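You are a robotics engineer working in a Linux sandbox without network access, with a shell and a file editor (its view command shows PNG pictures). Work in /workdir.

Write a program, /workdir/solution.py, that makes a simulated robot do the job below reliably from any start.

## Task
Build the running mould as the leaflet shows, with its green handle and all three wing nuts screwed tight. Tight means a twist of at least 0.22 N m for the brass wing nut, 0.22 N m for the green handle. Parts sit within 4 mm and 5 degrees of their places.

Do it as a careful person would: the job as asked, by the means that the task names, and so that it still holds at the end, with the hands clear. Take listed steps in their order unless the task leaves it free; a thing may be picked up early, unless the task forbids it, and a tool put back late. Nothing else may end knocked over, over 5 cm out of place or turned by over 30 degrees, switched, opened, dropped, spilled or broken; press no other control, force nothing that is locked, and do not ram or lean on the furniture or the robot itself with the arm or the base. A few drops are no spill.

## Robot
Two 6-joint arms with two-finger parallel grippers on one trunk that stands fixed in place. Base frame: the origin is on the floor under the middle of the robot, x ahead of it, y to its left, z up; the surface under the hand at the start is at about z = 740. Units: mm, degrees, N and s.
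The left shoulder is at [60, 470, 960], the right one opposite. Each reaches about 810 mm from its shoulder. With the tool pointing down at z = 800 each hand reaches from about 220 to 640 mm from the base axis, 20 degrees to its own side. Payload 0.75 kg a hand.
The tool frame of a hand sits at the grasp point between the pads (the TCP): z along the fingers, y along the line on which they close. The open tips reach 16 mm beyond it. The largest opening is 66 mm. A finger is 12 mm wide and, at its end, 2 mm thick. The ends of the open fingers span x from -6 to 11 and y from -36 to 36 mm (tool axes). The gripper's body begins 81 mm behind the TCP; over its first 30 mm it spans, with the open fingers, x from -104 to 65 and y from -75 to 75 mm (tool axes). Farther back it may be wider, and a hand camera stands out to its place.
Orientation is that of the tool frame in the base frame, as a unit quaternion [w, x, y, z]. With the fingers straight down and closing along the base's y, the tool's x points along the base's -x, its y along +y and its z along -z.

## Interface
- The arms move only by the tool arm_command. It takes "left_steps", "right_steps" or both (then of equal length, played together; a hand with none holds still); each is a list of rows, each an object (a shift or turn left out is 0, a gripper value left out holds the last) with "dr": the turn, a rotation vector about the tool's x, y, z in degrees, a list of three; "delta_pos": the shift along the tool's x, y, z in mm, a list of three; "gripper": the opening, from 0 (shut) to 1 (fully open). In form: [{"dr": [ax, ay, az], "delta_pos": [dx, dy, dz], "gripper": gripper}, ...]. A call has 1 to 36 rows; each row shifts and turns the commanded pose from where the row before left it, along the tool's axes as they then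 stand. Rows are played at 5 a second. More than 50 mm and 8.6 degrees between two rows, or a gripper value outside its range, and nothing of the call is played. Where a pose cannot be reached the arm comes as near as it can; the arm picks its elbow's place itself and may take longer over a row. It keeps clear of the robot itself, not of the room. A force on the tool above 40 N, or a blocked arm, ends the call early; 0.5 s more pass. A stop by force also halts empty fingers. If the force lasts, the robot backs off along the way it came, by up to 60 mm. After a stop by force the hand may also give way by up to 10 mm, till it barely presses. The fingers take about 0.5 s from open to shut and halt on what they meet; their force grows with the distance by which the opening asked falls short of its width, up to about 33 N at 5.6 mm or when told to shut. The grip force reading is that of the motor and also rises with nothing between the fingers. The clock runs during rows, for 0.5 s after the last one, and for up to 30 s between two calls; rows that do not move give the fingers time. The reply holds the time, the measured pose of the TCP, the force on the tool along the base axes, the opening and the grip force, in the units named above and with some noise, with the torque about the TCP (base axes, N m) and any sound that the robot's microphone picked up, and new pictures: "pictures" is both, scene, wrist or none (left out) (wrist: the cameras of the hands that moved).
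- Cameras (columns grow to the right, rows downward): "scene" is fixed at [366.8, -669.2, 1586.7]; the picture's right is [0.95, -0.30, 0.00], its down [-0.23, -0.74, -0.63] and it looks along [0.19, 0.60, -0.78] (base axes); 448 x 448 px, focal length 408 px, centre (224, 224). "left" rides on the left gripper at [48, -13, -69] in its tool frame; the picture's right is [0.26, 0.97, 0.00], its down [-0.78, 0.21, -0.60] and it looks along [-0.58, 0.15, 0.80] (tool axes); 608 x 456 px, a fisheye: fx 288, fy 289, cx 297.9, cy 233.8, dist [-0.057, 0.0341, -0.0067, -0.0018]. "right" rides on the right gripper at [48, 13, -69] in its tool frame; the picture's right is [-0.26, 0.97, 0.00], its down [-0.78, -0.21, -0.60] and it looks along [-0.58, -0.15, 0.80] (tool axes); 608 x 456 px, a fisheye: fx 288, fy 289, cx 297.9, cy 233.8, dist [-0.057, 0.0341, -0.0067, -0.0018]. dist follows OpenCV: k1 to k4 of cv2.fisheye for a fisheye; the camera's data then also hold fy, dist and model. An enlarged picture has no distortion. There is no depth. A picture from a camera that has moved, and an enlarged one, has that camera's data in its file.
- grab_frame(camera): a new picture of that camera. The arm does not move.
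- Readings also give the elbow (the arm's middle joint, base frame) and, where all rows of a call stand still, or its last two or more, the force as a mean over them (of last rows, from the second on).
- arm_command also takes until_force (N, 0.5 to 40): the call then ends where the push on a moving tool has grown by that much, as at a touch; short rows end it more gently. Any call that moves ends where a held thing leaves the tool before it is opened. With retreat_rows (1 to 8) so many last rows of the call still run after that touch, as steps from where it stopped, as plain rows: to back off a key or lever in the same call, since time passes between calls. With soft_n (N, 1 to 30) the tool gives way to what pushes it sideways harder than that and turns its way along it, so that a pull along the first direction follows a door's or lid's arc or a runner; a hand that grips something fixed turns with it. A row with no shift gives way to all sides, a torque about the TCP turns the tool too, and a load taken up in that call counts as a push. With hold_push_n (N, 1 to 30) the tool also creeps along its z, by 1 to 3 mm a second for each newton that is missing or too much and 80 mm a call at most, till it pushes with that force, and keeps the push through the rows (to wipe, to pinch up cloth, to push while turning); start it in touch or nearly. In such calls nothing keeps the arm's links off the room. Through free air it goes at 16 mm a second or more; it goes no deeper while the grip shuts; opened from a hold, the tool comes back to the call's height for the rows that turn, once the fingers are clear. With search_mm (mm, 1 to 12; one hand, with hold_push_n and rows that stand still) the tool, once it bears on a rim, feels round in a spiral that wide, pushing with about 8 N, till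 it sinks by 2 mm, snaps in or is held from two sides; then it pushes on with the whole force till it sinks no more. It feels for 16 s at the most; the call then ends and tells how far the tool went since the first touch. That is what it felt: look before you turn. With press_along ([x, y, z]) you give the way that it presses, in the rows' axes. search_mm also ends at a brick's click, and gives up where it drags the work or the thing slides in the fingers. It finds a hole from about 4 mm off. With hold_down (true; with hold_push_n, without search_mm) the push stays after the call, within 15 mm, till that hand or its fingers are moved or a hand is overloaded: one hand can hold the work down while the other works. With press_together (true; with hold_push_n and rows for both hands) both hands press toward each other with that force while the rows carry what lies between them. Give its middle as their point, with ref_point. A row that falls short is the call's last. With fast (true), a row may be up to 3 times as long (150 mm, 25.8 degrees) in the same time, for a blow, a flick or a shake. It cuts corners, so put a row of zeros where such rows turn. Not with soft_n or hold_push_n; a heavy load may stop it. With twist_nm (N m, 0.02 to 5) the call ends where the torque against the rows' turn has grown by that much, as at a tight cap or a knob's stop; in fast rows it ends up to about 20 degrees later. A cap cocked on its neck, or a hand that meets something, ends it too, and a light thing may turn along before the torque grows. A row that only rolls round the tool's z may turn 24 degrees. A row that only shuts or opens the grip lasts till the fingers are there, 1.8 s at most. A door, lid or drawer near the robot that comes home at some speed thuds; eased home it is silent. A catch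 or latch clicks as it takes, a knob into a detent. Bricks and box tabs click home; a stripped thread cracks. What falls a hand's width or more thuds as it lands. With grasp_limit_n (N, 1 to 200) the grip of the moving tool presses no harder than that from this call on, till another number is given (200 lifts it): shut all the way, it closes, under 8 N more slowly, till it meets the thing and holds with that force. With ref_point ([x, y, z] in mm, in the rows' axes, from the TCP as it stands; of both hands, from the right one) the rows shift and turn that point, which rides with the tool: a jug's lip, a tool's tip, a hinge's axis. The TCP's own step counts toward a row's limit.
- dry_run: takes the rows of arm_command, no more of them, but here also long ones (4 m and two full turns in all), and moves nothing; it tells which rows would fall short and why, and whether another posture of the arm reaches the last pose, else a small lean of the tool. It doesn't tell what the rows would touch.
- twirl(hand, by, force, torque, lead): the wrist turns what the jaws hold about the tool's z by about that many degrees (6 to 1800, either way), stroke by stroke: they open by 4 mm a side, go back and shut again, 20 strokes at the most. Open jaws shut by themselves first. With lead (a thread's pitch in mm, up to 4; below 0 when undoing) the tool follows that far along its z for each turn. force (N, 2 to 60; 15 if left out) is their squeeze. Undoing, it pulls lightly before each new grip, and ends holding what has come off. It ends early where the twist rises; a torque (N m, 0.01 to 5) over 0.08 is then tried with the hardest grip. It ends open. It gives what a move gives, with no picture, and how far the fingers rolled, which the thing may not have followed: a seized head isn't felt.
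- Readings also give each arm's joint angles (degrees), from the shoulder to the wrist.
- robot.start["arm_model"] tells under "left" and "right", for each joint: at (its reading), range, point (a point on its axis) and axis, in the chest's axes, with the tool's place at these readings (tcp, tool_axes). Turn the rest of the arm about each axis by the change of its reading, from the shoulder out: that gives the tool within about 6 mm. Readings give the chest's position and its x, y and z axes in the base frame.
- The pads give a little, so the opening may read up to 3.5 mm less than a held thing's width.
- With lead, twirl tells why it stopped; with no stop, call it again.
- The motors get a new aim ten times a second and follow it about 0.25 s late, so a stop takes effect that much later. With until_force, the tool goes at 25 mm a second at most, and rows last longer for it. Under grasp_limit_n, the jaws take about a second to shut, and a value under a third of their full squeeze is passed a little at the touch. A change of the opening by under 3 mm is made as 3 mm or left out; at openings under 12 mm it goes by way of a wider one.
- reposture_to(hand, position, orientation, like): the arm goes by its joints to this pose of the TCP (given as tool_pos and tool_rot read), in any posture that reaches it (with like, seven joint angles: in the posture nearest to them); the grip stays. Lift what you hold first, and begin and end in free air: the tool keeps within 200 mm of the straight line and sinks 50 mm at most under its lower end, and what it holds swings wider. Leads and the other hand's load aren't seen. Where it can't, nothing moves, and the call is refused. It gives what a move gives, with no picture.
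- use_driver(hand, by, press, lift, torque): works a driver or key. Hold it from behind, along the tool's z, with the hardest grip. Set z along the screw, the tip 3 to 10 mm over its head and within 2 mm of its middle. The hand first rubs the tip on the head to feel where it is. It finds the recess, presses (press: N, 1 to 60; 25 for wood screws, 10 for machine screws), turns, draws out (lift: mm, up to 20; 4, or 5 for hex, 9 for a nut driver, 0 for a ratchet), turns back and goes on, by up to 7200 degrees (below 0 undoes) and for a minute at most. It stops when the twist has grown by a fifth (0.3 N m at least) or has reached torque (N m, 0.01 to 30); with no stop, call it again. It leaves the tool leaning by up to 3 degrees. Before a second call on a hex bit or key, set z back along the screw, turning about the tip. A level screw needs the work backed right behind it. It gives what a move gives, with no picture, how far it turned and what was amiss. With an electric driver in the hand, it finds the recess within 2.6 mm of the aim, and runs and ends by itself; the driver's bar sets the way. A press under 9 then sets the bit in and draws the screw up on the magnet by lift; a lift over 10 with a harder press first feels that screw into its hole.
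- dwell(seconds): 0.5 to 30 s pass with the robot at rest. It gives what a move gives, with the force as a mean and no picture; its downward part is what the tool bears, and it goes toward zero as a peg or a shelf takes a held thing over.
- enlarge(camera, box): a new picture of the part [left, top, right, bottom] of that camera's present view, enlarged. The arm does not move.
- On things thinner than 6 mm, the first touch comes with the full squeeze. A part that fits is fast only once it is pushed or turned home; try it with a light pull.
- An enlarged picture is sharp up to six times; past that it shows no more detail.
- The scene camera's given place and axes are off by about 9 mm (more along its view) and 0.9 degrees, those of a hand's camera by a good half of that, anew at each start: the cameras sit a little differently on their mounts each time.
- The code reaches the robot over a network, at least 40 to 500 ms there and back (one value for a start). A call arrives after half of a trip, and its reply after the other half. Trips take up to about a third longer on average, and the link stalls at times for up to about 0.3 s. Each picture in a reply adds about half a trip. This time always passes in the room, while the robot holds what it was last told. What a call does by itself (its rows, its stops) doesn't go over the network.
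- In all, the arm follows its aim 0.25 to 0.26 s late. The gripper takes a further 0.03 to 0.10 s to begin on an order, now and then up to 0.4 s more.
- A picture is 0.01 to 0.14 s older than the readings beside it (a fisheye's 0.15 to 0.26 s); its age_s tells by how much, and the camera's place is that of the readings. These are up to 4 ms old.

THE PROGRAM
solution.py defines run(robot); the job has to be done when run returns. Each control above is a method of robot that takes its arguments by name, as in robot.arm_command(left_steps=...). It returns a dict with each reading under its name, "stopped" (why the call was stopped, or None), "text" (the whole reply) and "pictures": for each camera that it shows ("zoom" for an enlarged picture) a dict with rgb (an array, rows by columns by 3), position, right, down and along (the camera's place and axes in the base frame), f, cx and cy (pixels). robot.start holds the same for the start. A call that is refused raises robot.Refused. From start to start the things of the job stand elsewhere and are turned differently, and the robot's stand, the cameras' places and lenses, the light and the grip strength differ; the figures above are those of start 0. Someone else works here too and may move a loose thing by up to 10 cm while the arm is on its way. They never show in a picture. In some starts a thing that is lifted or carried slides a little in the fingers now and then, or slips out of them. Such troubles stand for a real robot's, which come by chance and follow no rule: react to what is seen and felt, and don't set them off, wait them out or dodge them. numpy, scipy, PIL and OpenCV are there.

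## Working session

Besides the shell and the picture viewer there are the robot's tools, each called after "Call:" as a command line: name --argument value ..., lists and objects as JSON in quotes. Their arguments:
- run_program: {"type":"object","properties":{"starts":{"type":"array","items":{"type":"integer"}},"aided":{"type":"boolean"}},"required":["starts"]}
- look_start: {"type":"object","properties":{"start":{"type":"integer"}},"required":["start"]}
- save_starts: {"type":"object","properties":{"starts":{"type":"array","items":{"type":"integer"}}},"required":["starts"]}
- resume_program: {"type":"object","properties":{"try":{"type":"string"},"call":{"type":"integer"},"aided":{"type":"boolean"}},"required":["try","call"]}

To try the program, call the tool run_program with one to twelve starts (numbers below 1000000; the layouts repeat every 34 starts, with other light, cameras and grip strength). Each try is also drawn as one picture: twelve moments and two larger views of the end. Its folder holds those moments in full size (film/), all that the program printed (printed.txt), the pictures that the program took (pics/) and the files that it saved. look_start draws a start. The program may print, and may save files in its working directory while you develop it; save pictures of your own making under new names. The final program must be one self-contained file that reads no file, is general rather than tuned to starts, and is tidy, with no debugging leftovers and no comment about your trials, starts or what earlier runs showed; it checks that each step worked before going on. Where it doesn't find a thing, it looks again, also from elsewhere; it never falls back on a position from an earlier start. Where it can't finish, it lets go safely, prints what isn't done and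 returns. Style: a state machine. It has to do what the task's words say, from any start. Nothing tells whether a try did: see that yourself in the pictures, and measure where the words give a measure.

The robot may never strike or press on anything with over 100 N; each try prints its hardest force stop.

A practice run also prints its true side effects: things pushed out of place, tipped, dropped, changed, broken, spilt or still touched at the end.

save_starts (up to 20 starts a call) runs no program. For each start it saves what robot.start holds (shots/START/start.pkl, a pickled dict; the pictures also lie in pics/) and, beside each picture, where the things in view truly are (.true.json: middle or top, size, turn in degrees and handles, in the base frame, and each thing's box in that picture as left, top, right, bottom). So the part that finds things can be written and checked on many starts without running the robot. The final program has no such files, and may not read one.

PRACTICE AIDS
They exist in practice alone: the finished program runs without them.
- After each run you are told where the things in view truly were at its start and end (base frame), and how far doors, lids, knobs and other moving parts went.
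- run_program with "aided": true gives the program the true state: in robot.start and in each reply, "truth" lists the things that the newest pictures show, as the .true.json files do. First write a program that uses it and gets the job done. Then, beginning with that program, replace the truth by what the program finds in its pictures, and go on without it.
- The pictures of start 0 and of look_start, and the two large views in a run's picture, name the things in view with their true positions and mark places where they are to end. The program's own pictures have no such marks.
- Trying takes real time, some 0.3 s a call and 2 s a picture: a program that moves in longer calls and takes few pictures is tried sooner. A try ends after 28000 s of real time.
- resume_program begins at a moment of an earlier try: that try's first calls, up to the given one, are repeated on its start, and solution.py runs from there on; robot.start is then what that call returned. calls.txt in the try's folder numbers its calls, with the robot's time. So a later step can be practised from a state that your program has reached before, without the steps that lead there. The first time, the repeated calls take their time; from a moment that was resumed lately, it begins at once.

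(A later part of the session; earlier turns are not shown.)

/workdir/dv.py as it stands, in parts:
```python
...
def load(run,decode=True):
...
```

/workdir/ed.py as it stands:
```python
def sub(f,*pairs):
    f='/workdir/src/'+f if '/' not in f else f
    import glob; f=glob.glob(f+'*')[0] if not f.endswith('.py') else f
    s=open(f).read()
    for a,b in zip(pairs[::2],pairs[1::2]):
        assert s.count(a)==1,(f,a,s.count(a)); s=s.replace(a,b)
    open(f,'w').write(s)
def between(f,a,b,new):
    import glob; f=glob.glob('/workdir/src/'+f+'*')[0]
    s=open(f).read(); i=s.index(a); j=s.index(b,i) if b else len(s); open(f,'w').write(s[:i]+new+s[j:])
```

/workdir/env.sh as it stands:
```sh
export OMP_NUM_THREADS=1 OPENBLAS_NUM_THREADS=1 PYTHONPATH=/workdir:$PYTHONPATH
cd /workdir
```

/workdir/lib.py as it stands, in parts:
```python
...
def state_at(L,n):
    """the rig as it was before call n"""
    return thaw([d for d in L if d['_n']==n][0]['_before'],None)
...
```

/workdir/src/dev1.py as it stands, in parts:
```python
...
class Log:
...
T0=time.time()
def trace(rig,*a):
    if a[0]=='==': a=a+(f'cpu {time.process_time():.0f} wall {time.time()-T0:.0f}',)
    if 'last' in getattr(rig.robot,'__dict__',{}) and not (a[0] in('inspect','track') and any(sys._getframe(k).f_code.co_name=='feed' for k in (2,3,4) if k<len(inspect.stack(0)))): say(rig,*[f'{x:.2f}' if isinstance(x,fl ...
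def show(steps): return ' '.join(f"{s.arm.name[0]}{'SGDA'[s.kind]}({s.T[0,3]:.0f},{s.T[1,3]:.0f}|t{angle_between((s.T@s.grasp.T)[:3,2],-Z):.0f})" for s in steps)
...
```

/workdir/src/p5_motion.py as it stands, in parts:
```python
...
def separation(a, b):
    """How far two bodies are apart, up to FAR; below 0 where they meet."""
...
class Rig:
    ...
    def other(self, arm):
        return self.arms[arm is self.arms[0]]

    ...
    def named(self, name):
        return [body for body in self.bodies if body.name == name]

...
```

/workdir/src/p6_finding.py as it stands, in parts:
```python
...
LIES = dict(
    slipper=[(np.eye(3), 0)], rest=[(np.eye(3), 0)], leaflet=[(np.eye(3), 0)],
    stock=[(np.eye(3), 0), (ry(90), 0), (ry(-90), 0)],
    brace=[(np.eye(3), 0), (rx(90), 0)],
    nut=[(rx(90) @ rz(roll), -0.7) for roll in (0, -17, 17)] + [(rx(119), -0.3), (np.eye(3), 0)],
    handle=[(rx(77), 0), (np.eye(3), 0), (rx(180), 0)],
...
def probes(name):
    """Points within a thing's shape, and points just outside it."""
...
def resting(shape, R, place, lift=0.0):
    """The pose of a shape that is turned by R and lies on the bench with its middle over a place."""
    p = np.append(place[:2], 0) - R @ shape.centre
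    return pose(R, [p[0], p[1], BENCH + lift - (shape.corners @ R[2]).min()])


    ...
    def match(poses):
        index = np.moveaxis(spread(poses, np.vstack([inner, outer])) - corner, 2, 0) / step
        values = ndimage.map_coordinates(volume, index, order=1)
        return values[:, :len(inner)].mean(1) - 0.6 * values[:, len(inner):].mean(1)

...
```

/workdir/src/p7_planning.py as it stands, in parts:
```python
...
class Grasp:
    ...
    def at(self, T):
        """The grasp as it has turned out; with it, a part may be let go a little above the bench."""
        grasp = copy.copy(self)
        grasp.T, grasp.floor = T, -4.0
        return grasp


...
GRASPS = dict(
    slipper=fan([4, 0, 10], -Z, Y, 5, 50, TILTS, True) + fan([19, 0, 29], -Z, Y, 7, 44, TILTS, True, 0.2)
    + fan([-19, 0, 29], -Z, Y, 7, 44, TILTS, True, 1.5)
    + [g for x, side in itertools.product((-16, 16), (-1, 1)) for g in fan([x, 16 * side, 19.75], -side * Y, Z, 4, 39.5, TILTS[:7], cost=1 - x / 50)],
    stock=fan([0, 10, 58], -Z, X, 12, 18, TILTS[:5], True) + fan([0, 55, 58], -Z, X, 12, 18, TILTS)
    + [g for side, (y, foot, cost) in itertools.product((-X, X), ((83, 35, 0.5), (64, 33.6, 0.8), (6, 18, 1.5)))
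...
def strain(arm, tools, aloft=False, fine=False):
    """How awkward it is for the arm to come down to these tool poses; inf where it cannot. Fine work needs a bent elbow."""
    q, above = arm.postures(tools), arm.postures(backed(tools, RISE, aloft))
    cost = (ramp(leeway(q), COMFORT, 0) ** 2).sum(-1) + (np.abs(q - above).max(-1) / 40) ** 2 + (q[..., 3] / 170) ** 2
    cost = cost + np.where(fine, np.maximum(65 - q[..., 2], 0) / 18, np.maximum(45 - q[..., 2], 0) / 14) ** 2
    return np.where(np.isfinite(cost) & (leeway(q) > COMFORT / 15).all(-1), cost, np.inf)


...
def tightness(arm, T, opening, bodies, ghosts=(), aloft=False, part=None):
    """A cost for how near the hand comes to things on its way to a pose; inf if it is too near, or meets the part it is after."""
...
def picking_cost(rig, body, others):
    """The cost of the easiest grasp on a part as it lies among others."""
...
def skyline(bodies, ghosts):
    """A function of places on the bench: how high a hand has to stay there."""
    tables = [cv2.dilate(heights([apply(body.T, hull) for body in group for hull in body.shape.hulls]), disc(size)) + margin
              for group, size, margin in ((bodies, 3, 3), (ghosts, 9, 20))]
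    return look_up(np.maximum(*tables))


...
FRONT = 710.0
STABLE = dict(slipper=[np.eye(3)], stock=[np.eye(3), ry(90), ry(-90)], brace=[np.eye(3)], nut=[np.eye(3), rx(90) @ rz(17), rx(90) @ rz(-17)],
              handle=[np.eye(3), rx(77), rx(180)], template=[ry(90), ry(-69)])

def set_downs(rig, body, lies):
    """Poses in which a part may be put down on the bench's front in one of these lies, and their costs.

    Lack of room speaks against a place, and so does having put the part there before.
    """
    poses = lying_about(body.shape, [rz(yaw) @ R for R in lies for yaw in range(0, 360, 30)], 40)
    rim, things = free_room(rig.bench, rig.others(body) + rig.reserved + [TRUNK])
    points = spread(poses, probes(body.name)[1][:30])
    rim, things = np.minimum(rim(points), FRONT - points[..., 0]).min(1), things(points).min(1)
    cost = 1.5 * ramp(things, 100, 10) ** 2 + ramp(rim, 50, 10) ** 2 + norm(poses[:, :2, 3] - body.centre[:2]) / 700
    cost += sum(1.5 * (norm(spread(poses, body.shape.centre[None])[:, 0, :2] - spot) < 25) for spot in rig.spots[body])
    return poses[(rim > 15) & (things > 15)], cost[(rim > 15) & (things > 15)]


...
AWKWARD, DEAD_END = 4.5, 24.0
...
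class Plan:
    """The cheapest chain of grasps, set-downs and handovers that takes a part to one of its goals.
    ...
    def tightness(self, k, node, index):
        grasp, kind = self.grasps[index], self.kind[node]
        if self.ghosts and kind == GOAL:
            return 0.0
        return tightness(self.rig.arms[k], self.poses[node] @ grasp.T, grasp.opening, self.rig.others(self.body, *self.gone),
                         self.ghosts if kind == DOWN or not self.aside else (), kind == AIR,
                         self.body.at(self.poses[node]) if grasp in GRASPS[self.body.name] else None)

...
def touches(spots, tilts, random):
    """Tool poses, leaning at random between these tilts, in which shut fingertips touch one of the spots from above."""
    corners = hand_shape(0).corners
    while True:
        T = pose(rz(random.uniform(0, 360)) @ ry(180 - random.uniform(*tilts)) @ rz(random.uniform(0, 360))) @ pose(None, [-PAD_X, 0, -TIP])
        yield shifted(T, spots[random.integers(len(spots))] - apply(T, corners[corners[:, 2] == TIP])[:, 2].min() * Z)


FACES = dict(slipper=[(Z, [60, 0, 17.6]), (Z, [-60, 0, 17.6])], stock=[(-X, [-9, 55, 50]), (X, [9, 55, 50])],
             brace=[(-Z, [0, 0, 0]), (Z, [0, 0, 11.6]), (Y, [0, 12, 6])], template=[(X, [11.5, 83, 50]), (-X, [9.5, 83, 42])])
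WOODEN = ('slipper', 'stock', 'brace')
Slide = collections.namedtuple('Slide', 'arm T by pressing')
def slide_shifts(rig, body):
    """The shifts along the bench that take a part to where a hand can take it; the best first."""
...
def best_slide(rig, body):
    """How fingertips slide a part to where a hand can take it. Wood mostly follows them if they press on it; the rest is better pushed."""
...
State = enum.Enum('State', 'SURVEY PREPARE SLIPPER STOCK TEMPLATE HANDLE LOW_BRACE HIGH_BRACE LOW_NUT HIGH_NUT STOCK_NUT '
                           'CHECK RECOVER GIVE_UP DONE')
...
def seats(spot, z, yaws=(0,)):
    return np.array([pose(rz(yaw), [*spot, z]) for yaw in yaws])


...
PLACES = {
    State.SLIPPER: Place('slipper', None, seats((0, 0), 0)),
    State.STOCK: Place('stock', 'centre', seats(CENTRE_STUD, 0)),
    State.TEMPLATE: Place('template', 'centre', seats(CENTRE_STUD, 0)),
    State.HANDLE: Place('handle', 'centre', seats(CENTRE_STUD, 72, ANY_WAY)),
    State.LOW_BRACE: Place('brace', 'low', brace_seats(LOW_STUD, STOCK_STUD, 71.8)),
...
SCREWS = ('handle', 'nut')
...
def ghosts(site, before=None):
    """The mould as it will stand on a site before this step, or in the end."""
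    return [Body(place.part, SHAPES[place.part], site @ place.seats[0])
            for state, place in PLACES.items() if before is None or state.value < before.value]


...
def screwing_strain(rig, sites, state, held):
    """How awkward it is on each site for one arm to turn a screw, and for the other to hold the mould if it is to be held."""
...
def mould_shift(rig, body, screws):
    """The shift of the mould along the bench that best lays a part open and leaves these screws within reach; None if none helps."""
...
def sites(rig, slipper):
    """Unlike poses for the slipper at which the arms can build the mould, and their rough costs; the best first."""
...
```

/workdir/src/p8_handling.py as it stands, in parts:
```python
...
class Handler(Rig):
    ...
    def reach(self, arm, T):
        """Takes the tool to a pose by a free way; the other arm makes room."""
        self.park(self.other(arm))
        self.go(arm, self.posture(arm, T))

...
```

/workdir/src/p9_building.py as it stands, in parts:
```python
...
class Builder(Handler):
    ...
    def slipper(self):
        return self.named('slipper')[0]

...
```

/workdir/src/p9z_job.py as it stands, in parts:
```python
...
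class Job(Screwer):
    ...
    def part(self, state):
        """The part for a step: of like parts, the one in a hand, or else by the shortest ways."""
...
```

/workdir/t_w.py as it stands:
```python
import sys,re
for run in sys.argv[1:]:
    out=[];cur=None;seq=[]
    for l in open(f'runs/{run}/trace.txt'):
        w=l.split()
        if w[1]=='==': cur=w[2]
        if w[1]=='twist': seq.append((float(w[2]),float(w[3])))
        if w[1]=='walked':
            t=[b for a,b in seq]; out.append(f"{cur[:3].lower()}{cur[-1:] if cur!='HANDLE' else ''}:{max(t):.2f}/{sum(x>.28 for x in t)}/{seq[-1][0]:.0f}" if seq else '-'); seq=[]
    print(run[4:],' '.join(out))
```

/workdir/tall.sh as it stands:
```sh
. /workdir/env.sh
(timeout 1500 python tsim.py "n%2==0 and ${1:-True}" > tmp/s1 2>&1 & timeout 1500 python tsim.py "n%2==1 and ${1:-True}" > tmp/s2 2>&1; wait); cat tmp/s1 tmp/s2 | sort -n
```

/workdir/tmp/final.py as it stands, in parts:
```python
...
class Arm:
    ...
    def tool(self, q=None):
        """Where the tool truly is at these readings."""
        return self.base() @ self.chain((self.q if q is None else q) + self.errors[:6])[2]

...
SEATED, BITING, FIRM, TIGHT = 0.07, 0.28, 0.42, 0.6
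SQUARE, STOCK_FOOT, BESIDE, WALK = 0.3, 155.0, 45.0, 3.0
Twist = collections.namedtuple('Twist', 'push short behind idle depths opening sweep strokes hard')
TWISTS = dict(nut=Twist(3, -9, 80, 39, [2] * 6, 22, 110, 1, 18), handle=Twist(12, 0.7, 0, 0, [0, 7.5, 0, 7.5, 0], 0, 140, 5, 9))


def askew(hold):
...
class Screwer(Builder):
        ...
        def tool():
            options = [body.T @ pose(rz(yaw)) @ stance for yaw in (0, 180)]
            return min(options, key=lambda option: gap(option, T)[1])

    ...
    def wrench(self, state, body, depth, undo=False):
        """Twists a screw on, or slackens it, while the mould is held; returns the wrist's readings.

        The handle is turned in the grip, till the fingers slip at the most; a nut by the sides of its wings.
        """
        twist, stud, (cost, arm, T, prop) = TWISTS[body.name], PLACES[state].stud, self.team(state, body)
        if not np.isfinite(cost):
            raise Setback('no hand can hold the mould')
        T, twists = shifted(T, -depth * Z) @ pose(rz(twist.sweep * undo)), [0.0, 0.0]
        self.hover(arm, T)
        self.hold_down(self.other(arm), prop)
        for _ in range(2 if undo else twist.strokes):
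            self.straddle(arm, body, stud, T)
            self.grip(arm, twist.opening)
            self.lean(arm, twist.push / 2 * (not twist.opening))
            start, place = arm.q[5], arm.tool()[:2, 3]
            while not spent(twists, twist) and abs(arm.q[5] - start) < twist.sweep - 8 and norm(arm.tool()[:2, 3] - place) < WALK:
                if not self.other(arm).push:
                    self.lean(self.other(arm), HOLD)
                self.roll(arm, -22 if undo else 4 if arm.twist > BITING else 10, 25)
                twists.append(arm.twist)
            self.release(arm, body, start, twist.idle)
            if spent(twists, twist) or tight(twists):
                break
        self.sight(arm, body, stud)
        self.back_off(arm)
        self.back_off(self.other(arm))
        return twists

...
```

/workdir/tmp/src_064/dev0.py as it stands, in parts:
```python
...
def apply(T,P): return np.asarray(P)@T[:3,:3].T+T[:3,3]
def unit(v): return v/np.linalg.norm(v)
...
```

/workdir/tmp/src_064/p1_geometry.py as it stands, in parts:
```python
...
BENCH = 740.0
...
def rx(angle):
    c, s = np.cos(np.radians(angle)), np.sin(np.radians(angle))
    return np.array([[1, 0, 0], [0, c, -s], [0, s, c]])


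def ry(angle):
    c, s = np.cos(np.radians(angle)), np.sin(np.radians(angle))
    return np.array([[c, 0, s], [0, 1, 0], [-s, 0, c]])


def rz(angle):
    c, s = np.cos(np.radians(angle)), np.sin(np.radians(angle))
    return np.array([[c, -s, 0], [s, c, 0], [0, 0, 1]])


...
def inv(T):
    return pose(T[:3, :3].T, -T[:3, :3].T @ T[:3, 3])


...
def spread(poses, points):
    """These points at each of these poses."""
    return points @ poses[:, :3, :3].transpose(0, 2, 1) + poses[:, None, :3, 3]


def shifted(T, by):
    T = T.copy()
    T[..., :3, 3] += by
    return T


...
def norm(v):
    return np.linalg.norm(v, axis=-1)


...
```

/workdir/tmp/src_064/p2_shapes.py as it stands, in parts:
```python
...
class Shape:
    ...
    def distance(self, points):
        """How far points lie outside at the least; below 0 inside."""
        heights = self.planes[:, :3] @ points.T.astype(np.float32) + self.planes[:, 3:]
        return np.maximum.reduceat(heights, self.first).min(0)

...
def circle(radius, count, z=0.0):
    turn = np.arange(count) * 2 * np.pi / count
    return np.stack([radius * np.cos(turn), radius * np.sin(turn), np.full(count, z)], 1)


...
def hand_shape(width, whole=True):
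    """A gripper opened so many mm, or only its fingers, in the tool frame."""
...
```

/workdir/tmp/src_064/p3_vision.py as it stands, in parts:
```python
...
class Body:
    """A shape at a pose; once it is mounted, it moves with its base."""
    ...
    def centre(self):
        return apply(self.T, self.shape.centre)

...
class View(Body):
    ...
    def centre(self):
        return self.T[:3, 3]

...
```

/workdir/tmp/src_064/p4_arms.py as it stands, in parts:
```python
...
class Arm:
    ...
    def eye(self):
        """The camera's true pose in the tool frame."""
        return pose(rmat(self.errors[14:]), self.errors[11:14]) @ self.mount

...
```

```bash
. /workdir/env.sh; cd /workdir; python - <<'E'
from ed import *
between('p7','def mould_shift(','def sites(','''def mould_shift(rig, body, screws):
    """The shift of the mould that best lays a part open, to a grasp or else to a slide, and leaves these screws within reach."""
    mould = [rig.slipper] + [part for part in rig.bodies if part.base]
    others, shifts = rig.others(*mould), np.vstack([circle(length, 16) for length in (35, 60, 85, 110, 140)])
    poses = np.array([shifted(rig.slipper.T, by) for by in shifts])
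    costs = norm(shifts) / 100 + screwing_strain(rig, poses, State.HANDLE, False) / 2
    costs += sum(screwing_strain(rig, poses, state, True) for state in screws)

    def moved(by):
        return [part.at(shifted(part.T, by)) for part in mould]

    def apart(by, things):
        return np.array([min(separation(part, thing) for part in moved(by)) for thing in things])

    def free(by):
        feet = apply(rig.slipper.T, [[-130, -25, 1], [-130, 25, 1], [130, -25, 1], [130, 25, 1], [0, 175, 1], [0, -46, 1]]) + by
        return rig.bench.distance(feet).max() < -10 and all((apart(share * by, others) > needed).all() for share in (0.25, 0.5, 0.75, 1))

    def picking(by, part):
        return min(picking_cost(rig, part, moved(by) + rig.others(part, *mould)), DEAD_END)

    if picking(0, body) < AWKWARD:
        return None
    needed, stage = np.minimum(apart(0, others) - 1, 10), copy.copy(rig)
    options = [(cost, by) for cost, by in zip(costs, shifts) if cost < costs.min() + DEAD_END and free(by)]
    ranked = [(cost + picking(by, body) + sum(picking(by, other) for other in others if other.name in GRASPS), by)
              for cost, by in [(costs.min(), np.zeros(3))] + options]
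    best = min(ranked, key=lambda option: option[0])[1]
    if picking(best, body) < DEAD_END:
        return best if best.any() else None
    for _, by in sorted(options, key=lambda option: option[0] - norm(rig.slipper.centre + option[1] - body.centre) / 20)[:14]:
        stage.bodies, stage.reserved = moved(by) + others, ghosts(shifted(rig.slipper.T, by))
        if best_slide(stage, body):
            return by
    return None


''')
E
cat > t_z.py <<'E'
from lib import *
L=dv.load('064_start74',False); rig=state_at(L,1266); rig.robot=Log.__new__(Log); rig.__class__=Job
b=[b for b in rig.named('nut') if not b.base][0]
t=time.time(); by=mould_shift(rig,b,[State.STOCK_NUT]); print(by,time.time()-t)
rig.slipper.T=shifted(rig.slipper.T,by); rig.reserved=ghosts(rig.slipper.T)
for k in range(4):
    t=time.time(); w=best_slide(rig,b); print(w and (w.arm.name,w.by),time.time()-t)
b.T=shifted(b.T,w.by); p=Plan(rig,b,rig.seats(State.STOCK_NUT)); print(p.total,show(p.steps))
E
timeout 400 python t_z.py
```

```text
[ -0. -60.   0.] 13.279866218566895
None 9.600269556045532
None 9.098573207855225
None 8.943082809448242
None 9.420133352279663Traceback (most recent call last):
  File "/workdir/t_z.py", line 8, in <module>
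    b.T=shifted(b.T,w.by); p=Plan(rig,b,rig.seats(State.STOCK_NUT)); print(p.total,show(p.steps))
                    ^^^^
AttributeError: 'NoneType' object has no attribute 'by'
```

```bash
. /workdir/env.sh; cd /workdir; python - <<'E'
from ed import *
between('p7','def slide_poses(','# ---------------------------------------------------------------- where the parts belong','''@functools.cache
def leanings():
    return np.array(list(itertools.islice(touches([np.zeros(3)], (0, 60), np.random.default_rng(0)), 6000)))


def slide_poses(rig, body, by, pressing):
    """Tool poses at random with shut fingertips on a part's upper face, or behind its middle."""
    if pressing:
        spots = np.reshape([apply(body.T, spot) for normal, spot in FACES.get(body.name, []) if body.T[2, :3] @ normal > 0.8], (-1, 3))
    else:
        line = apply(body.T, probes(body.name)[0]).mean(0) - np.outer(np.arange(-20, body.shape.radius + 40, 1.5), unit(by))
        spots = np.vstack([np.insert(line[:, :2], 2, BENCH + z, 1) for z in (3.5, 6, 10)])
        spots = spots[np.abs(body.shape.distance(apply(inv(body.T), spots)) - 14) < 11]
    count = min(2000 * len(spots), 15000)
    tools = shifted(rig.random.choice(leanings(), count), rig.random.choice(spots, count))
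    corners = hand_shape(0).corners
    return tools[spread(tools, corners[corners[:, 2] < 0])[..., 2].min(1, initial=np.inf) > BENCH + 10]


def moves_it(body, T, by, pressing):
    """Whether only the fingertips would meet the part: from above, or squarely from behind."""
    def apart(shift):
        return separation(Body('', hand_shape(0), shifted(T, shift)), body)

    if pressing:
        return apart(8 * Z) > 3
    now = apart(0)
    return 4 < now < 9 and apart(3 * unit(by)) < now - 1.6 and apart(3 * unit(by) + 3 * Z) < now + 0.3


def best_slide(rig, body):
    """How fingertips slide a part to where a hand can take it. Wood mostly follows them if they press on it; the rest is pushed."""
    shifts, others = slide_shifts(rig, body)[:12], rig.others(body)
    first, roof = body.name in WOODEN and rig.failures[body] % 2 == 0, skyline(others, [])
    for pressing, by in itertools.product((first, not first), shifts):
        tools, options = slide_poses(rig, body, by, pressing), []
        for arm in rig.arms:
            costs = sum(strain(arm, shifted(tools, share * by), fine=True) for share in (0, 0.5, 1))
            usable = np.flatnonzero(np.isfinite(costs))
            for share in (0, 0.5, 1):
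                points = spread(shifted(tools[usable], share * by), hand_shape(0).skin[::20])
                usable = usable[(points[..., 2] > roof(points)).all(1)]
            options += [(costs[index], arm, tools[index]) for index in usable]
        options = (option for option in sorted(options, key=lambda option: option[0])[:1500] if moves_it(body, option[2], by, pressing))
        for _, arm, T in itertools.islice(options, 80):
            if all(tightness(arm, shifted(T, share * by), 0, others, part=None if pressing or share else body) < 0.8
                   for share in (0, 0.3, 0.6, 1)):
                return Slide(arm, T, by, pressing)
    return None


''')
E
cat > t_z.py <<'E'
from lib import *
L=dv.load('064_start74',False); rig=state_at(L,1266); rig.robot=Log.__new__(Log); rig.__class__=Job
b=[b for b in rig.named('nut') if not b.base][0]
for k in range(2):
    t=time.time(); w=best_slide(rig,b); print(w and (w.arm.name,w.by),time.time()-t)
t=time.time(); by=mould_shift(rig,b,[State.STOCK_NUT]); print(by,time.time()-t)
rig.slipper.T=shifted(rig.slipper.T,by); rig.reserved=ghosts(rig.slipper.T)
for k in range(4):
    t=time.time(); w=best_slide(rig,b); print(w and (w.arm.name,w.by),time.time()-t)
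b.T=shifted(b.T,w.by); p=Plan(rig,b,rig.seats(State.STOCK_NUT)); print(p.total,show(p.steps))
E
timeout 400 python t_z.py
```

```text
('right', array([-30.61, -73.91,   0.  ])) 4.313896656036377
('right', array([  -0., -120.,    0.])) 4.5156941413879395
[ -0. -60.   0.] 13.156927347183228
('right', array([-84.85,  84.85,   0.  ])) 3.3700809478759766
('right', array([-84.85,  84.85,   0.  ])) 3.4571003913879395
('right', array([-84.85,  84.85,   0.  ])) 3.643857955932617
('right', array([-84.85,  84.85,   0.  ])) 3.250166177749634
14.985925358877331 lS(517,16|t34) lA(362,26|t91) rA(362,26|t42) rD(580,-240|t45) rD(580,-240|t0) rG(474,-127|t0)
```

```bash
. /workdir/env.sh; cd /workdir
cat > t_mc.py <<'E'
from lib import *
import re
k=int(sys.argv[1]); rnd=np.random.default_rng(k+int(sys.argv[2])); T0=time.time()
runs=sorted(r.split('/')[-1] for r in glob.glob('runs/064_*')+glob.glob('runs/058_*')+glob.glob('runs/054_*'))[k::2]
for run in rnd.permutation(runs):
    L=dv.load(run,False); marks={}
    for line in open(f'runs/{run}/trace.txt'):
        m=re.match(r'\[(\d+)\] == (\w+)',line)
        if m and m[2] not in marks: marks[m[2]]=int(m[1])+1
    names=[n for n in ('STOCK','TEMPLATE','HANDLE','LOW_BRACE','HIGH_BRACE','LOW_NUT','HIGH_NUT','STOCK_NUT') if n in marks]
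    for name in rnd.choice(names,min(len(names),5),replace=False):
        rig=state_at(L,marks[name]); rig.robot=Log.__new__(Log); st=State[name]; b=rig.part(st)
        if b.base or any(a.load for a in rig.arms): continue
        T=b.T
        for _ in range(200):
            R=rz(rnd.uniform(-45,45))@T[:3,:3]; c=apply(T,b.shape.centre)+rz(rnd.uniform(0,360))@X*rnd.uniform(50,100)
            if b.name=='nut' and T[2,2]<0.7: R=rz(rnd.uniform(0,360))@LIES['nut'][rnd.choice([0,1,2,3,3])][0]
            b.T=resting(b.shape,R,c,-0.3*(b.name=='nut'))
            if min(separation(b,o) for o in rig.others(b))>15 and rig.bench.distance(apply(b.T,b.shape.corners)+Z).max()<-20: break
        else: continue
        out=f'{run} {name} {b.centre[:2].round()} up={b.T[2,2]:.2f}:'; t=time.time()
        for it in range(4):
            p=Plan(rig,b,rig.seats(st))
            if p.steps: out+=f' plan {p.total:.0f} OK'; break
            w=best_slide(rig,b)
            if w: out+=' slide'; b.T=shifted(b.T,w.by); continue
            if State.HANDLE in rig.finished:
                by=mould_shift(rig,b,[s for s,pl in PLACES.items() if pl.part in SCREWS and s not in rig.finished])
                if by is not None: out+=' draw'; rig.slipper.T=shifted(rig.slipper.T,by); rig.reserved=ghosts(rig.slipper.T); continue
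            out+=' STUCK'; break
        else: out+=' LOOP'
        print(out,f'{time.time()-t:.0f}s',flush=True)
E
(timeout 420 python t_mc.py 0 0 > tmp/m1 2>&1 & timeout 420 python t_mc.py 1 0 > tmp/m2 2>&1; wait); cat tmp/m1 tmp/m2 | wc -l; cat tmp/m1 tmp/m2 | grep -v ": plan"
```

```text
160
054_start65 STOCK_NUT [ 614. -201.] up=-0.48: slide plan 15 OK 6s
058_start43 LOW_BRACE [580. -66.] up=1.00: slide plan 8 OK 2s
064_start81 LOW_NUT [409. -29.] up=-0.48: slide plan 15 OK 7s
054_start57 TEMPLATE [549. 443.] up=0.37: slide plan 6 OK 2s
054_start57 STOCK_NUT [621. -21.] up=-0.48: slide slide slide slide LOOP 16s
058_start90 LOW_NUT [ 520. -168.] up=-0.48: slide plan 15 OK 5s
058_start90 STOCK_NUT [ 685. -215.] up=-0.48: slide slide slide slide LOOP 14s
064_start89 LOW_NUT [ 610. -329.] up=-0.48: slide plan 15 OK 6s
054_start61 TEMPLATE [546. -56.] up=0.36: slide plan 5 OK 6s
```

```bash
. /workdir/env.sh; cd /workdir; python - <<'E'
from ed import *
sub('p7',"""brace=[np.eye(3)], nut=[np.eye(3), rx(90) @ rz(17), rx(90) @ rz(-17)],
              handle=[np.eye(3), rx(77), rx(180)], template=[ry(90), ry(-69)])""","""brace=[np.eye(3)], template=[ry(90), ry(-69)],
              nut=[np.eye(3), rx(90) @ rz(17), rx(90) @ rz(-17), rx(119)], handle=[np.eye(3), rx(77), rx(180)])""",
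"""    return poses[(rim > 15) & (things > 15)]""","""    cost += 4 * (body.name == 'nut') * (poses[:, 2, 2] < -0.3)
    return poses[(rim > 15) & (things > 15)]""",
"Lack of room speaks against a place, and so does having put the part there before.","Lack of room speaks against a pose, as does a place where the part was put before, or a nut's lying on its wings.")
E
sed -i 's/^    names=\[n for n in (\(.*\)) if n in marks\]/    names=[n for n in (\1) if n in marks and (len(sys.argv)<4 or "NUT" in n)]/' t_mc.py
(timeout 420 python t_mc.py 0 0 > tmp/m1 2>&1 & timeout 420 python t_mc.py 1 0 > tmp/m2 2>&1; wait); cat tmp/m1 tmp/m2 | wc -l; cat tmp/m1 tmp/m2 | grep -v ": plan"; (timeout 420 python t_mc.py 0 10 n > tmp/m3 2>&1 & timeout 420 python t_mc.py 1 10 n > tmp/m4 2>&1; wait); cat tmp/m3 tmp/m4 | wc -l; cat tmp/m3 tmp/m4 | grep -v ": plan"
```

```text
160
058_start43 LOW_BRACE [580. -66.] up=1.00: slide plan 8 OK 2s
054_start57 TEMPLATE [549. 443.] up=0.37: slide plan 6 OK 2s
054_start61 TEMPLATE [546. -56.] up=0.36: slide plan 5 OK 6s
94
054_start57 STOCK_NUT [526. -62.] up=-0.48: slide plan 16 OK 7s
064_start91 STOCK_NUT [561. -38.] up=0.00: slide plan 15 OK 8s
064_start72 HIGH_NUT [ 738. -307.] up=0.00: draw draw slide plan 15 OK 41s
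058_start38 HIGH_NUT [ 831. -334.] up=-0.48: STUCK 26s
058_start41 STOCK_NUT [ 499. -191.] up=1.00: slide plan 2 OK 8s
```

```bash
. /workdir/env.sh; cd /workdir; grep -n "twist\|walked\|pressing\|== STOCK_NUT" runs/064_start72/trace.txt | tail -32 | cut -c1-120; grep -h walked runs/064_*/trace.txt runs/058_*/trace.txt | tr -d '[]' | awk '{d=sqrt($3*$3+$4*$4); printf "%.1f ", d} END {print ""}'; timeout 200 python t_w.py $(cd runs; ls -d 064_*) | cut -c1-220 | head -50
```

```text
525:[1246] == STOCK_NUT cpu 242 wall 2995
591:[1426] pressing [-0.73  0.43  0.01] 46.02
596:[1438] twist 9.93 0.01 21.70
597:[1439] twist 19.71 0.08 21.70
598:[1440] twist 29.91 0.04 21.70
599:[1441] twist 39.22 0.19 22.30
600:[1442] twist 49.29 0.21 22.60
601:[1443] twist 59.10 0.32 22.60
602:[1444] twist 63.18 0.28 22.60
603:[1445] twist 73.31 0.36 23.20
604:[1445] walked [2.86 1.46]
608:[1459] pressing [1.01 0.74 0.52] 52.06
613:[1469] twist 10.14 0.04 22.30
614:[1470] twist 19.93 0.02 22.30
615:[1471] twist 29.84 0.02 22.30
616:[1472] twist 39.81 -0.01 20.80
617:[1473] twist 49.13 0.42 23.90
618:[1473] walked [2.49 2.42]
623:[1487] pressing [1.2  1.11 0.44] 52.06
628:[1496] twist 9.82 0.02 22.00
629:[1497] twist 20.06 0.05 22.00
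630:[1498] twist 29.96 0.01 22.00
631:[1499] twist 40.25 0.05 21.70
632:[1499] walked [3.05 1.44]
637:[1513] pressing [-0.    0.96  0.6 ] 52.06
642:[1522] twist 9.89 0.10 21.70
643:[1523] twist 19.56 0.03 21.70
644:[1524] twist 29.48 0.10 21.70
645:[1525] twist 39.08 0.27 22.60
646:[1526] twist 48.98 0.57 24.80
647:[1526] walked [3.84 2.13]
657:[1612] == STOCK_NUT cpu 277 wall 3927
0.7 1.6 4.1 1.6 3.1 0.2 0.6 0.9 0.9 2.0 3.6 3.2 0.1 1.0 0.3 0.6 1.9 1.8 3.2 3.5 3.4 4.4 1.3 1.3 4.1 0.8 0.7 0.7 2.7 1.6 1.3 0.9 3.3 0.2 1.0 1.6 2.1 1.6 3.2 2.7 0.1 0.5 1.1 0.8 3.5 1.3 2.4 1.1 0.9 1.8 0.9 1.9 3.0 3.2 2.4 1.0 1.5 1.4 1.4 1.3 0.9 2.0 0.2 1.4 0.5 2.4 2.0 2.6 0.1 0.9 2.7 1.0 3.4 3.0 3.1 0.1 0.6 1.8 2.1 1.5 2.2 0.7 0.5 1.6 0.3 0.6 0.3 1.6 1.0 0.2 1.2 0.5 3.1 0.7 0.7 0.0 1.3 1.5 1.5 0.3 3.0 0.3 0.9 1.1 0.7 1.2 1.3 1.5 1.5 0.8 0.3 0.4 2.9 2.9 3.2 3.1 2.6 1.4 3.6 1.5 0.6 2.1 2.9 0.9 0.5 2.4 1.3 1.2 2.4 0.4 0.2 1.3 1.1 1.3 3.0 0.4 1.1 0.4 0.5 0.0 1.7 2.5 1.2 1.1 1.3 2.0 1.3 1.4 0.5 0.3 1.2 0.2 0.6 1.5 1.2 3.1 0.6 0.7 1.1 1.0 2.8 3.2 
start68 han:0.12/0/140 han:0.59/9/91 lowT:0.59/3/57 higT:0.63/4/61 stoT:0.45/3/77
start71 han:0.15/0/139 han:0.69/4/70 lowT:0.70/6/59 higT:0.62/5/55 stoT:0.20/0/109 stoT:0.53/2/93 stoT:0.71/1/48
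start72 han:0.14/0/140 han:0.39/5/135 han:0.46/4/21 han:0.63/1/9 lowT:0.61/5/64 higT:0.65/4/60 stoT:0.36/2/73 stoT:0.42/1/49 stoT:0.05/0/40 stoT:0.57/1/49
start74 han:0.16/0/140 han:0.67/5/65 lowT:0.57/6/59 higT:0.63/5/65
start77 han:0.16/0/139 han:0.16/0/140 han:0.68/9/81 lowT:0.62/3/56 higT:0.68/5/64 stoT:0.26/0/110 stoT:0.59/5/75
start79 han:0.12/0/140 han:0.61/3/116 lowT:0.70/5/64 higT:0.67/4/61 stoT:0.32/1/104 stoT:0.50/1/49 stoT:0.69/2/52
start81 han:0.14/0/139 han:0.57/9/131 lowT:0.64/4/61 higT:0.62/4/61 stoT:0.16/0/60 stoT:0.26/0/109 stoT:0.67/6/68
start89 han:0.14/0/140 han:0.64/2/103 lowT:0.65/4/61 higT:0.69/5/64 stoT:0.20/0/109 stoT:0.23/0/79 stoT:0.29/1/49 stoT:0.63/4/60
start91 han:0.15/0/139 han:0.15/0/140 han:0.68/5/55 lowT:0.70/5/65 higT:0.70/5/64 stoT:0.21/0/110 stoT:0.67/5/104
start93 han:0.16/0/139 han:0.54/9/131 lowT:0.63/3/57 higT:0.69/4/60 stoT:0.37/1/109 stoT:0.70/3/66
start94 han:0.16/0/140 han:0.46/5/135 lowT:0.67/5/64 higT:0.64/4/60 stoT:0.26/0/79 stoT:0.39/3/57 stoT:0.65/3/56
```

```bash
. /workdir/env.sh; cd /workdir; python - <<'E'
from ed import *
sub('p9_',"SQUARE, STOCK_FOOT, BESIDE, WALK = 0.3, 155.0, 45.0, 3.0","SQUARE, STOCK_FOOT, BESIDE = 0.3, 155.0, 45.0",
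"'push short behind idle depths opening sweep strokes hard')","'push short behind idle depths opening sweep strokes hard walk')",
"TWISTS = dict(nut=Twist(3, -9, 80, 39, [2] * 6, 22, 110, 1, 18), handle=Twist(12, 0.7, 0, 0, [0, 7.5, 0, 7.5, 0], 0, 140, 5, 9))",
"""TWISTS = dict(
    nut=Twist(push=3, short=-9, behind=80, idle=39, depths=[2] * 7, opening=22, sweep=110, strokes=1, hard=18, walk=4.5),
    handle=Twist(push=12, short=0.7, behind=0, idle=0, depths=[0, 7.5, 0, 7.5, 0], opening=0, sweep=140, strokes=5, hard=9, walk=3))""",
"norm(arm.tool()[:2, 3] - place) < WALK:","norm(arm.tool()[:2, 3] - place) < twist.walk:")
E
cat final.py; python final.py; awk 'length>132 {print FILENAME": "NR": "length}' tmp/final.py | wc -l; awk 'length>140 {print NR": "$0}' tmp/final.py
```

```text
"""builds the final file (default tmp/final.py) without the development traces, and lints it"""
import ast,glob,re,sys,collections
src=''.join(open(f).read().strip('\n')+'\n\n\n' for f in sorted(glob.glob('/workdir/src/p[1-9]*.py')))
lines=src.split('\n')
for node in ast.walk(ast.parse(src)):
    if isinstance(node,ast.Expr) and isinstance(node.value,ast.Call) and getattr(node.value.func,'id','')=='trace':
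        for i in range(node.lineno-1,node.end_lineno): lines[i]=None
src=re.sub(r'\n{4,}','\n\n\n','\n'.join(l for l in lines if l is not None)).rstrip('\n')+'\n'
open(sys.argv[1] if len(sys.argv)>1 else '/workdir/tmp/final.py','w').write(src)
tree=ast.parse(src); loads=collections.Counter()
for n in ast.walk(tree):
    if isinstance(n,ast.Name) and isinstance(n.ctx,ast.Load): loads[n.id]+=1
    if isinstance(n,ast.Attribute) and isinstance(n.ctx,ast.Load): loads[n.attr]+=1
import builtins
stored=set(dir(builtins))
for n in ast.walk(tree):
    if isinstance(n,(ast.FunctionDef,ast.ClassDef)):
        stored.add(n.name)
        if not loads[n.name] and not n.name.startswith('__'): print('unused def',n.name)
    if isinstance(n,ast.Name) and isinstance(n.ctx,ast.Store): stored.add(n.id)
    if isinstance(n,ast.arg): stored.add(n.arg)
    if isinstance(n,ast.alias):
        stored.add(n.asname or n.name)
        if not loads[n.asname or n.name]: print('unused import',n.name)
    if isinstance(n,ast.ExceptHandler) and n.name: stored.add(n.name)
    if isinstance(n,ast.Attribute) and isinstance(n.ctx,ast.Store) and not loads[n.attr]: print('unused attr',n.attr)
    if isinstance(n,ast.FunctionDef):
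        used={m.id for m in ast.walk(n) if isinstance(m,ast.Name) and isinstance(m.ctx,ast.Load)}
        for m in ast.walk(n):
            name=m.id if isinstance(m,ast.Name) and isinstance(m.ctx,ast.Store) else m.arg if isinstance(m,ast.arg) else None
            if name and name not in used and name not in('_','self'): print('unused local',n.name,name)
for n in tree.body:
    for m in ast.walk(n) if isinstance(n,ast.Assign) else []:
        if isinstance(m,ast.Name) and isinstance(m.ctx,ast.Store) and not loads[m.id]: print('unused const',m.id)
print('undefined',{n.id for n in ast.walk(tree) if isinstance(n,ast.Name)}-stored)
L=src.split('\n'); print(len(L),'lines; over 132:',sum(len(l)>132 for l in L),'max',max(map(len,L)))
undefined set()
2897 lines; over 132: 29 max 152
29
1321:     + [g for x, side in itertools.product((-16, 16), (-1, 1)) for g in fan([x, 16 * side, 19.75], -side * Y, Z, 4, 39.5, TILTS[:7], cost=1 - x / 50)],
1336:     + [g for side in (-1, 1) for g in fan([0, 0, 32], -Y, unit([side, 0, 0.5]), 6, 39, (-35 * side, -42 * side, 42 * side, 55 * side), cost=1.5)],
2151:         starts = [shifted(turned(body.T, rz(yaw), body.centre), -short * unit(by)) for short in (0, 10, 20, 30) for yaw in (0, -12, 12, -24, 24)]
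2483:             wider = best_fit(views, twin, known, [shifted(T, by) for T in starts for by in circle(2.5, 5)], slack([2, 2, 1.5], [0.5, 0.5, 15]))
2528:         arm = min(self.arms, key=lambda arm: upright_strain(arm, body.centre[None] + 15 * Z)[0] + ramp(norm(arm.tool()[:3, 3] - body.centre), 50, 100))
2560:                 self.roll(arm, np.clip((height - floor) / PITCH * 360, 0, ROLL - arm.side * start), 45 if height < seat + 2.3 else 100, twist_nm=SEATED)
2607:                 swept = arm.postures(np.array([deepest @ pose(rz(roll)) for roll in np.linspace(0, twist.sweep, 4)] + [shifted(T, RISE * Z)]))
2763:             if foresee and not held and not self.failures[body] and picking_cost(self, body, self.others(body)) > AWKWARD and best_slide(self, body):
```

```bash
. /workdir/env.sh; cd /workdir; cat tsim.py | head -70; time bash tall.sh "n in (4,6,9,13,21,30)" | cut -c1-260
```

```text
"""kinematic dry run of the planning on the surveyed layouts"""
from lib import *
class Sim(Job):
    def pick(s,arm,body,grasp): arm.load,arm.hold,arm.grasp=body,inv(grasp.T),grasp; s.log+='p'
    def put(s,arm,T): arm.load.T=T; arm.load=None; s.log+='d'
    def hand_over(s,giver,T,taker,grasp): b=giver.load; b.T=T; giver.load=None; taker.load,taker.hold,taker.grasp=b,inv(grasp.T),grasp; s.log+='H'
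    def bring(s,body,goals,costs=0.0,ghosts=(),aside=False):
        P=Plan(s,body,goals,costs,ghosts,aside)
        if not P.steps: s.slide(body); P=Plan(s,body,goals,costs,ghosts,aside)
        s.log+=f' {body.name[:2]}{"~" if aside else ""}{P.total:.0f}'
        if V: print(body.name,aside,round(P.total,1),show(P.steps))
        if not P.steps: raise Stuck(body)
        step=P.steps[-1]; s.log+=''.join('p-dH'[x.kind] for x in P.steps[:-1]).replace('dp','d').replace('HH','H')[1:]
        step.arm.load,step.arm.hold,step.arm.grasp=body,inv(step.grasp.T),step.grasp
        return step
    def put(s,arm,T): arm.load.T=T; arm.load=None
    def lower(s,arm,state,way): b=arm.load; arm.load=None; s.mount(b,s.seats(state)[way]); s.log+=arm.name[0]
    def start_thread(s,state,b): arm=s.bring(b,s.seats(state)).arm; stud=PLACES[state].stud; arm.load=None; s.mount(b,pose(rz(s.random.uniform(0,360)),s.stud(stud)-7*Z)); s.log+=arm.name[0]
    def slide(s,body):
        w=best_slide(s,body)
        if not w: raise Stuck(body)
        c=picking_cost(s,body,s.others(body)); body.T=shifted(body.T,w[2]); s.failures[body]+=1; s.log+=f' {"PRESS" if w[3] else "PUSH"}-{body.name[:2]}({c:.1f}>{picking_cost(s,body,s.others(body)):.1f},{norm(w[2]):.0f})'
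    def run_down(s,*a): pass
    def wrench(s,state,body,depth=0,undo=False):
        c,arm,T,prop=s.team(state,body); s.log+=f"[{c:.1f}]"; return [1,1]
    def clamp(s,h): s.wrench(State.HANDLE,h)
V='-v' in sys.argv
def trace(rig,*a):
    if a[0]=='site?': rig.log+=f'<{a[1][0]:.0f},{a[1][1]:.0f},{a[2]:.0f}:{a[3]:.0f}+{a[4]:.0f}>'
for run in RUNS:
    n=int(run.split('start')[1])
    if not eval(sys.argv[1]): continue
    t=time.time(); rig=rig_of(run); rig.__class__=Sim; rig.__dict__.update(site=None,trouble=None,parts={},finished={State.SURVEY},setbacks=collections.Counter(),log='')
    for a in rig.arms: a.push=0.0
    try:
        rig.prepare(); rig.set_slipper(); rig.log+=' |'
        for st,p in PLACES.items():
            if p.stud: (rig.screw_on if p.part in SCREWS else rig.put_on)(st)
    except Setback as e:
        rig.log+=f' !!! {e}'
        if p.part=='nut':
            b=rig.part(st); P=Plan(rig,b,rig.seats(st)); print(st,b.T[:3,3],b.T[2,2],rig.seats(st)[0,:3,3])
            for k in (0,1): print(k,[f'{P.cost[k,P.kind==kind].min():.1f}' for kind in range(4)],len(P.checked), [round(float(tightness(rig.arms[k],T@GRASPS['nut'][0].T,58,rig.others(b))),1) for T in rig.seats(st)])
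    print(n,f'{time.time()-t:.0f}s',rig.site[:2,3].round(),round(azimuth(rig.site[:3,0])),rig.log,flush=True)
4 109s [400.  80.] 40  st~5 sl6 | st2l te10HHl ha10ddddl[1.2] br3r br7Hl nu5ddr[0.2] nu22ddHddl[0.0] nu9ddl[0.2]
6 81s [340. -60.] -100  nu~14H sl6 PRESS-br(inf>0.0,80) | st5l te5Hr ha5ddr[1.0] br3r br2r nu2l[0.1] nu5ddr[0.1] nu20Hddddr[1.1]
9 135s [380.  80.] -80  sl4 nu~14H | st2l te9HHl ha10ddddl[0.7] br10Hl br4r nu2l[0.1] nu5ddr[0.5] nu18Hddl[3.3]
13 180s [300.  60.] -80  sl3 PUSH-te(inf>0.0,50) nu~14H | st2l te8ddHr ha7ddr[0.9] br8Hl br2r nu2l[0.1] nu5ddr[0.1] nu10ddddl[0.1]
21 189s [320. -80.] -110  br~5 PRESS-sl(inf>1.5,50) sl5 ha~5 | st4l te6Hr ha2r[0.8] br2r br2r nu7ddr[0.1] nu21ddHddr[0.1] nu5ddr[0.1]
30 67s [420.  40.] 100  br~6 sl3 ha~11 nu~22 nu~14H | st2l te6Hr ha6ddl[1.2] br2r br3r nu15Hddr[0.3] nu2l[0.1] nu14Hddr[0.1]
real	8m25.060s
user	12m15.640s
sys	0m1.696s
```

```bash
. /workdir/env.sh; cd /workdir; python final.py; awk 'length>132 {print $0}' tmp/final.py
```

```text
undefined set()
2897 lines; over 132: 29 max 152
                reply = self.call('arm_command', **{arm.name + '_steps': [arm.row(aim) for aim in aims[first:first + 36]]}, **options)
            score = score + weight * volume.take(places[:, :1] * strides[0] + places[:, 1:] * strides[1] + offsets, mode='clip').mean(1)
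            view.cache[key] = view.rays(np.argwhere(colours(view)[body.name] * open_pixels(view, known) > 128)[::3, ::-1].astype(float))
    + [g for x, side in itertools.product((-16, 16), (-1, 1)) for g in fan([x, 16 * side, 19.75], -side * Y, Z, 4, 39.5, TILTS[:7], cost=1 - x / 50)],
    + [g for side in (-1, 1) for g in fan([13.5 * side, 0, 10.5], -Y, unit([side, 0, -1]), 4, 10, (38 * side, 48 * side), cost=1.5)],
    + [g for side in (-1, 1) for g in fan([0, 0, 32], -Y, unit([side, 0, 0.5]), 6, 39, (-35 * side, -42 * side, 42 * side, 55 * side), cost=1.5)],
        return min(norm(giver.limbs(p)[:, None] - taker.limbs(q)).min() - 2 * LIMB, limb_gap(giver.limbs(p), taker.hand(taker.tool(q))),
        T = pose(rz(random.uniform(0, 360)) @ ry(180 - random.uniform(*tilts)) @ rz(random.uniform(0, 360))) @ pose(None, [-PAD_X, 0, -TIP])
        clear = all((np.array([separation(twin, other) for other in others]) > np.minimum(apart + 0.2 * share * norm(by) - 1, 18)).all()
        spots = np.reshape([apply(body.T, spot) for normal, spot in FACES.get(body.name, []) if body.T[2, :3] @ normal > 0.8], (-1, 3))
        options = (option for option in sorted(options, key=lambda option: option[0])[:1500] if moves_it(body, option[2], by, pressing))
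        return all(separation(hand, body) > 5 and apply(hand.T, hand.shape.corners)[:, 2].min() > 15 for hand in hands for body in mould)
        return rig.bench.distance(feet).max() < -10 and all((apart(share * by, others) > needed).all() for share in (0.25, 0.5, 0.75, 1))
    rim, fixtures = (f(spread(poses, outline)).min(1) for f in free_room(rig.bench, [b for b in rig.bodies if b.name not in GRASPS]))
            cost = cost + np.where(apart < ELBOW_ROOM + GRID, 5 if body.name == 'template' else 3, 1.5 * ramp(apart, 90, ELBOW_ROOM) ** 2)
        """Pictures from the arm at rest, and from the other if that observes its load; they tell how the load sits in the fingers."""
            if len(found) < 30 and self.clearance(arm, q) > 25 and all(arm_gap(arm, q, [hand], other, theirs) > 30 for theirs in shunned):
        starts = [shifted(turned(body.T, rz(yaw), body.centre), -short * unit(by)) for short in (0, 10, 20, 30) for yaw in (0, -12, 12, -24, 24)]
FEELERS = np.vstack([np.zeros((2, 3)), circle(0.9, 5)[[0, 2, 4, 1, 3]], circle(1.7, 5)[[1, 3, 0, 2, 4]], circle(2.5, 4)[[1, 3, 0, 2]]])
            riders.update({body: seats(CENTRE_STUD, 0, [np.clip(azimuth(swinging[-1].seat[:3, 0]), -2, 2)])[0] for body in swinging})
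        cost, goal = self.vantage(other, target, (190, 240, 300), (22, 35, 48), shunned=way[np.isfinite(way).all(1)], blind=seat[:3, 0])
            wider = best_fit(views, twin, known, [shifted(T, by) for T in starts for by in circle(2.5, 5)], slack([2, 2, 1.5], [0.5, 0.5, 15]))
        tools = np.array([T @ pose(rz(behind + yaw)) @ GRASPS[body.name][0].T for yaw in range(0, 360, 180 if body.name == 'nut' else 15)])
        arm = min(self.arms, key=lambda arm: upright_strain(arm, body.centre[None] + 15 * Z)[0] + ramp(norm(arm.tool()[:3, 3] - body.centre), 50, 100))
                self.roll(arm, np.clip((height - floor) / PITCH * 360, 0, ROLL - arm.side * start), 45 if height < seat + 2.3 else 100, twist_nm=SEATED)
                swept = arm.postures(np.array([deepest @ pose(rz(roll)) for roll in np.linspace(0, twist.sweep, 4)] + [shifted(T, RISE * Z)]))
            while not spent(twists, twist) and abs(arm.q[5] - start) < twist.sweep - 8 and norm(arm.tool()[:2, 3] - place) < twist.walk:
            if foresee and not held and not self.failures[body] and picking_cost(self, body, self.others(body)) > AWKWARD and best_slide(self, body):
        score = best_fit(nearest_views(views, twin, known, 4), twin, known, shifted(places, 3 * screw * Z), slack([1, 1, 3], [1, 1, 15]))
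```

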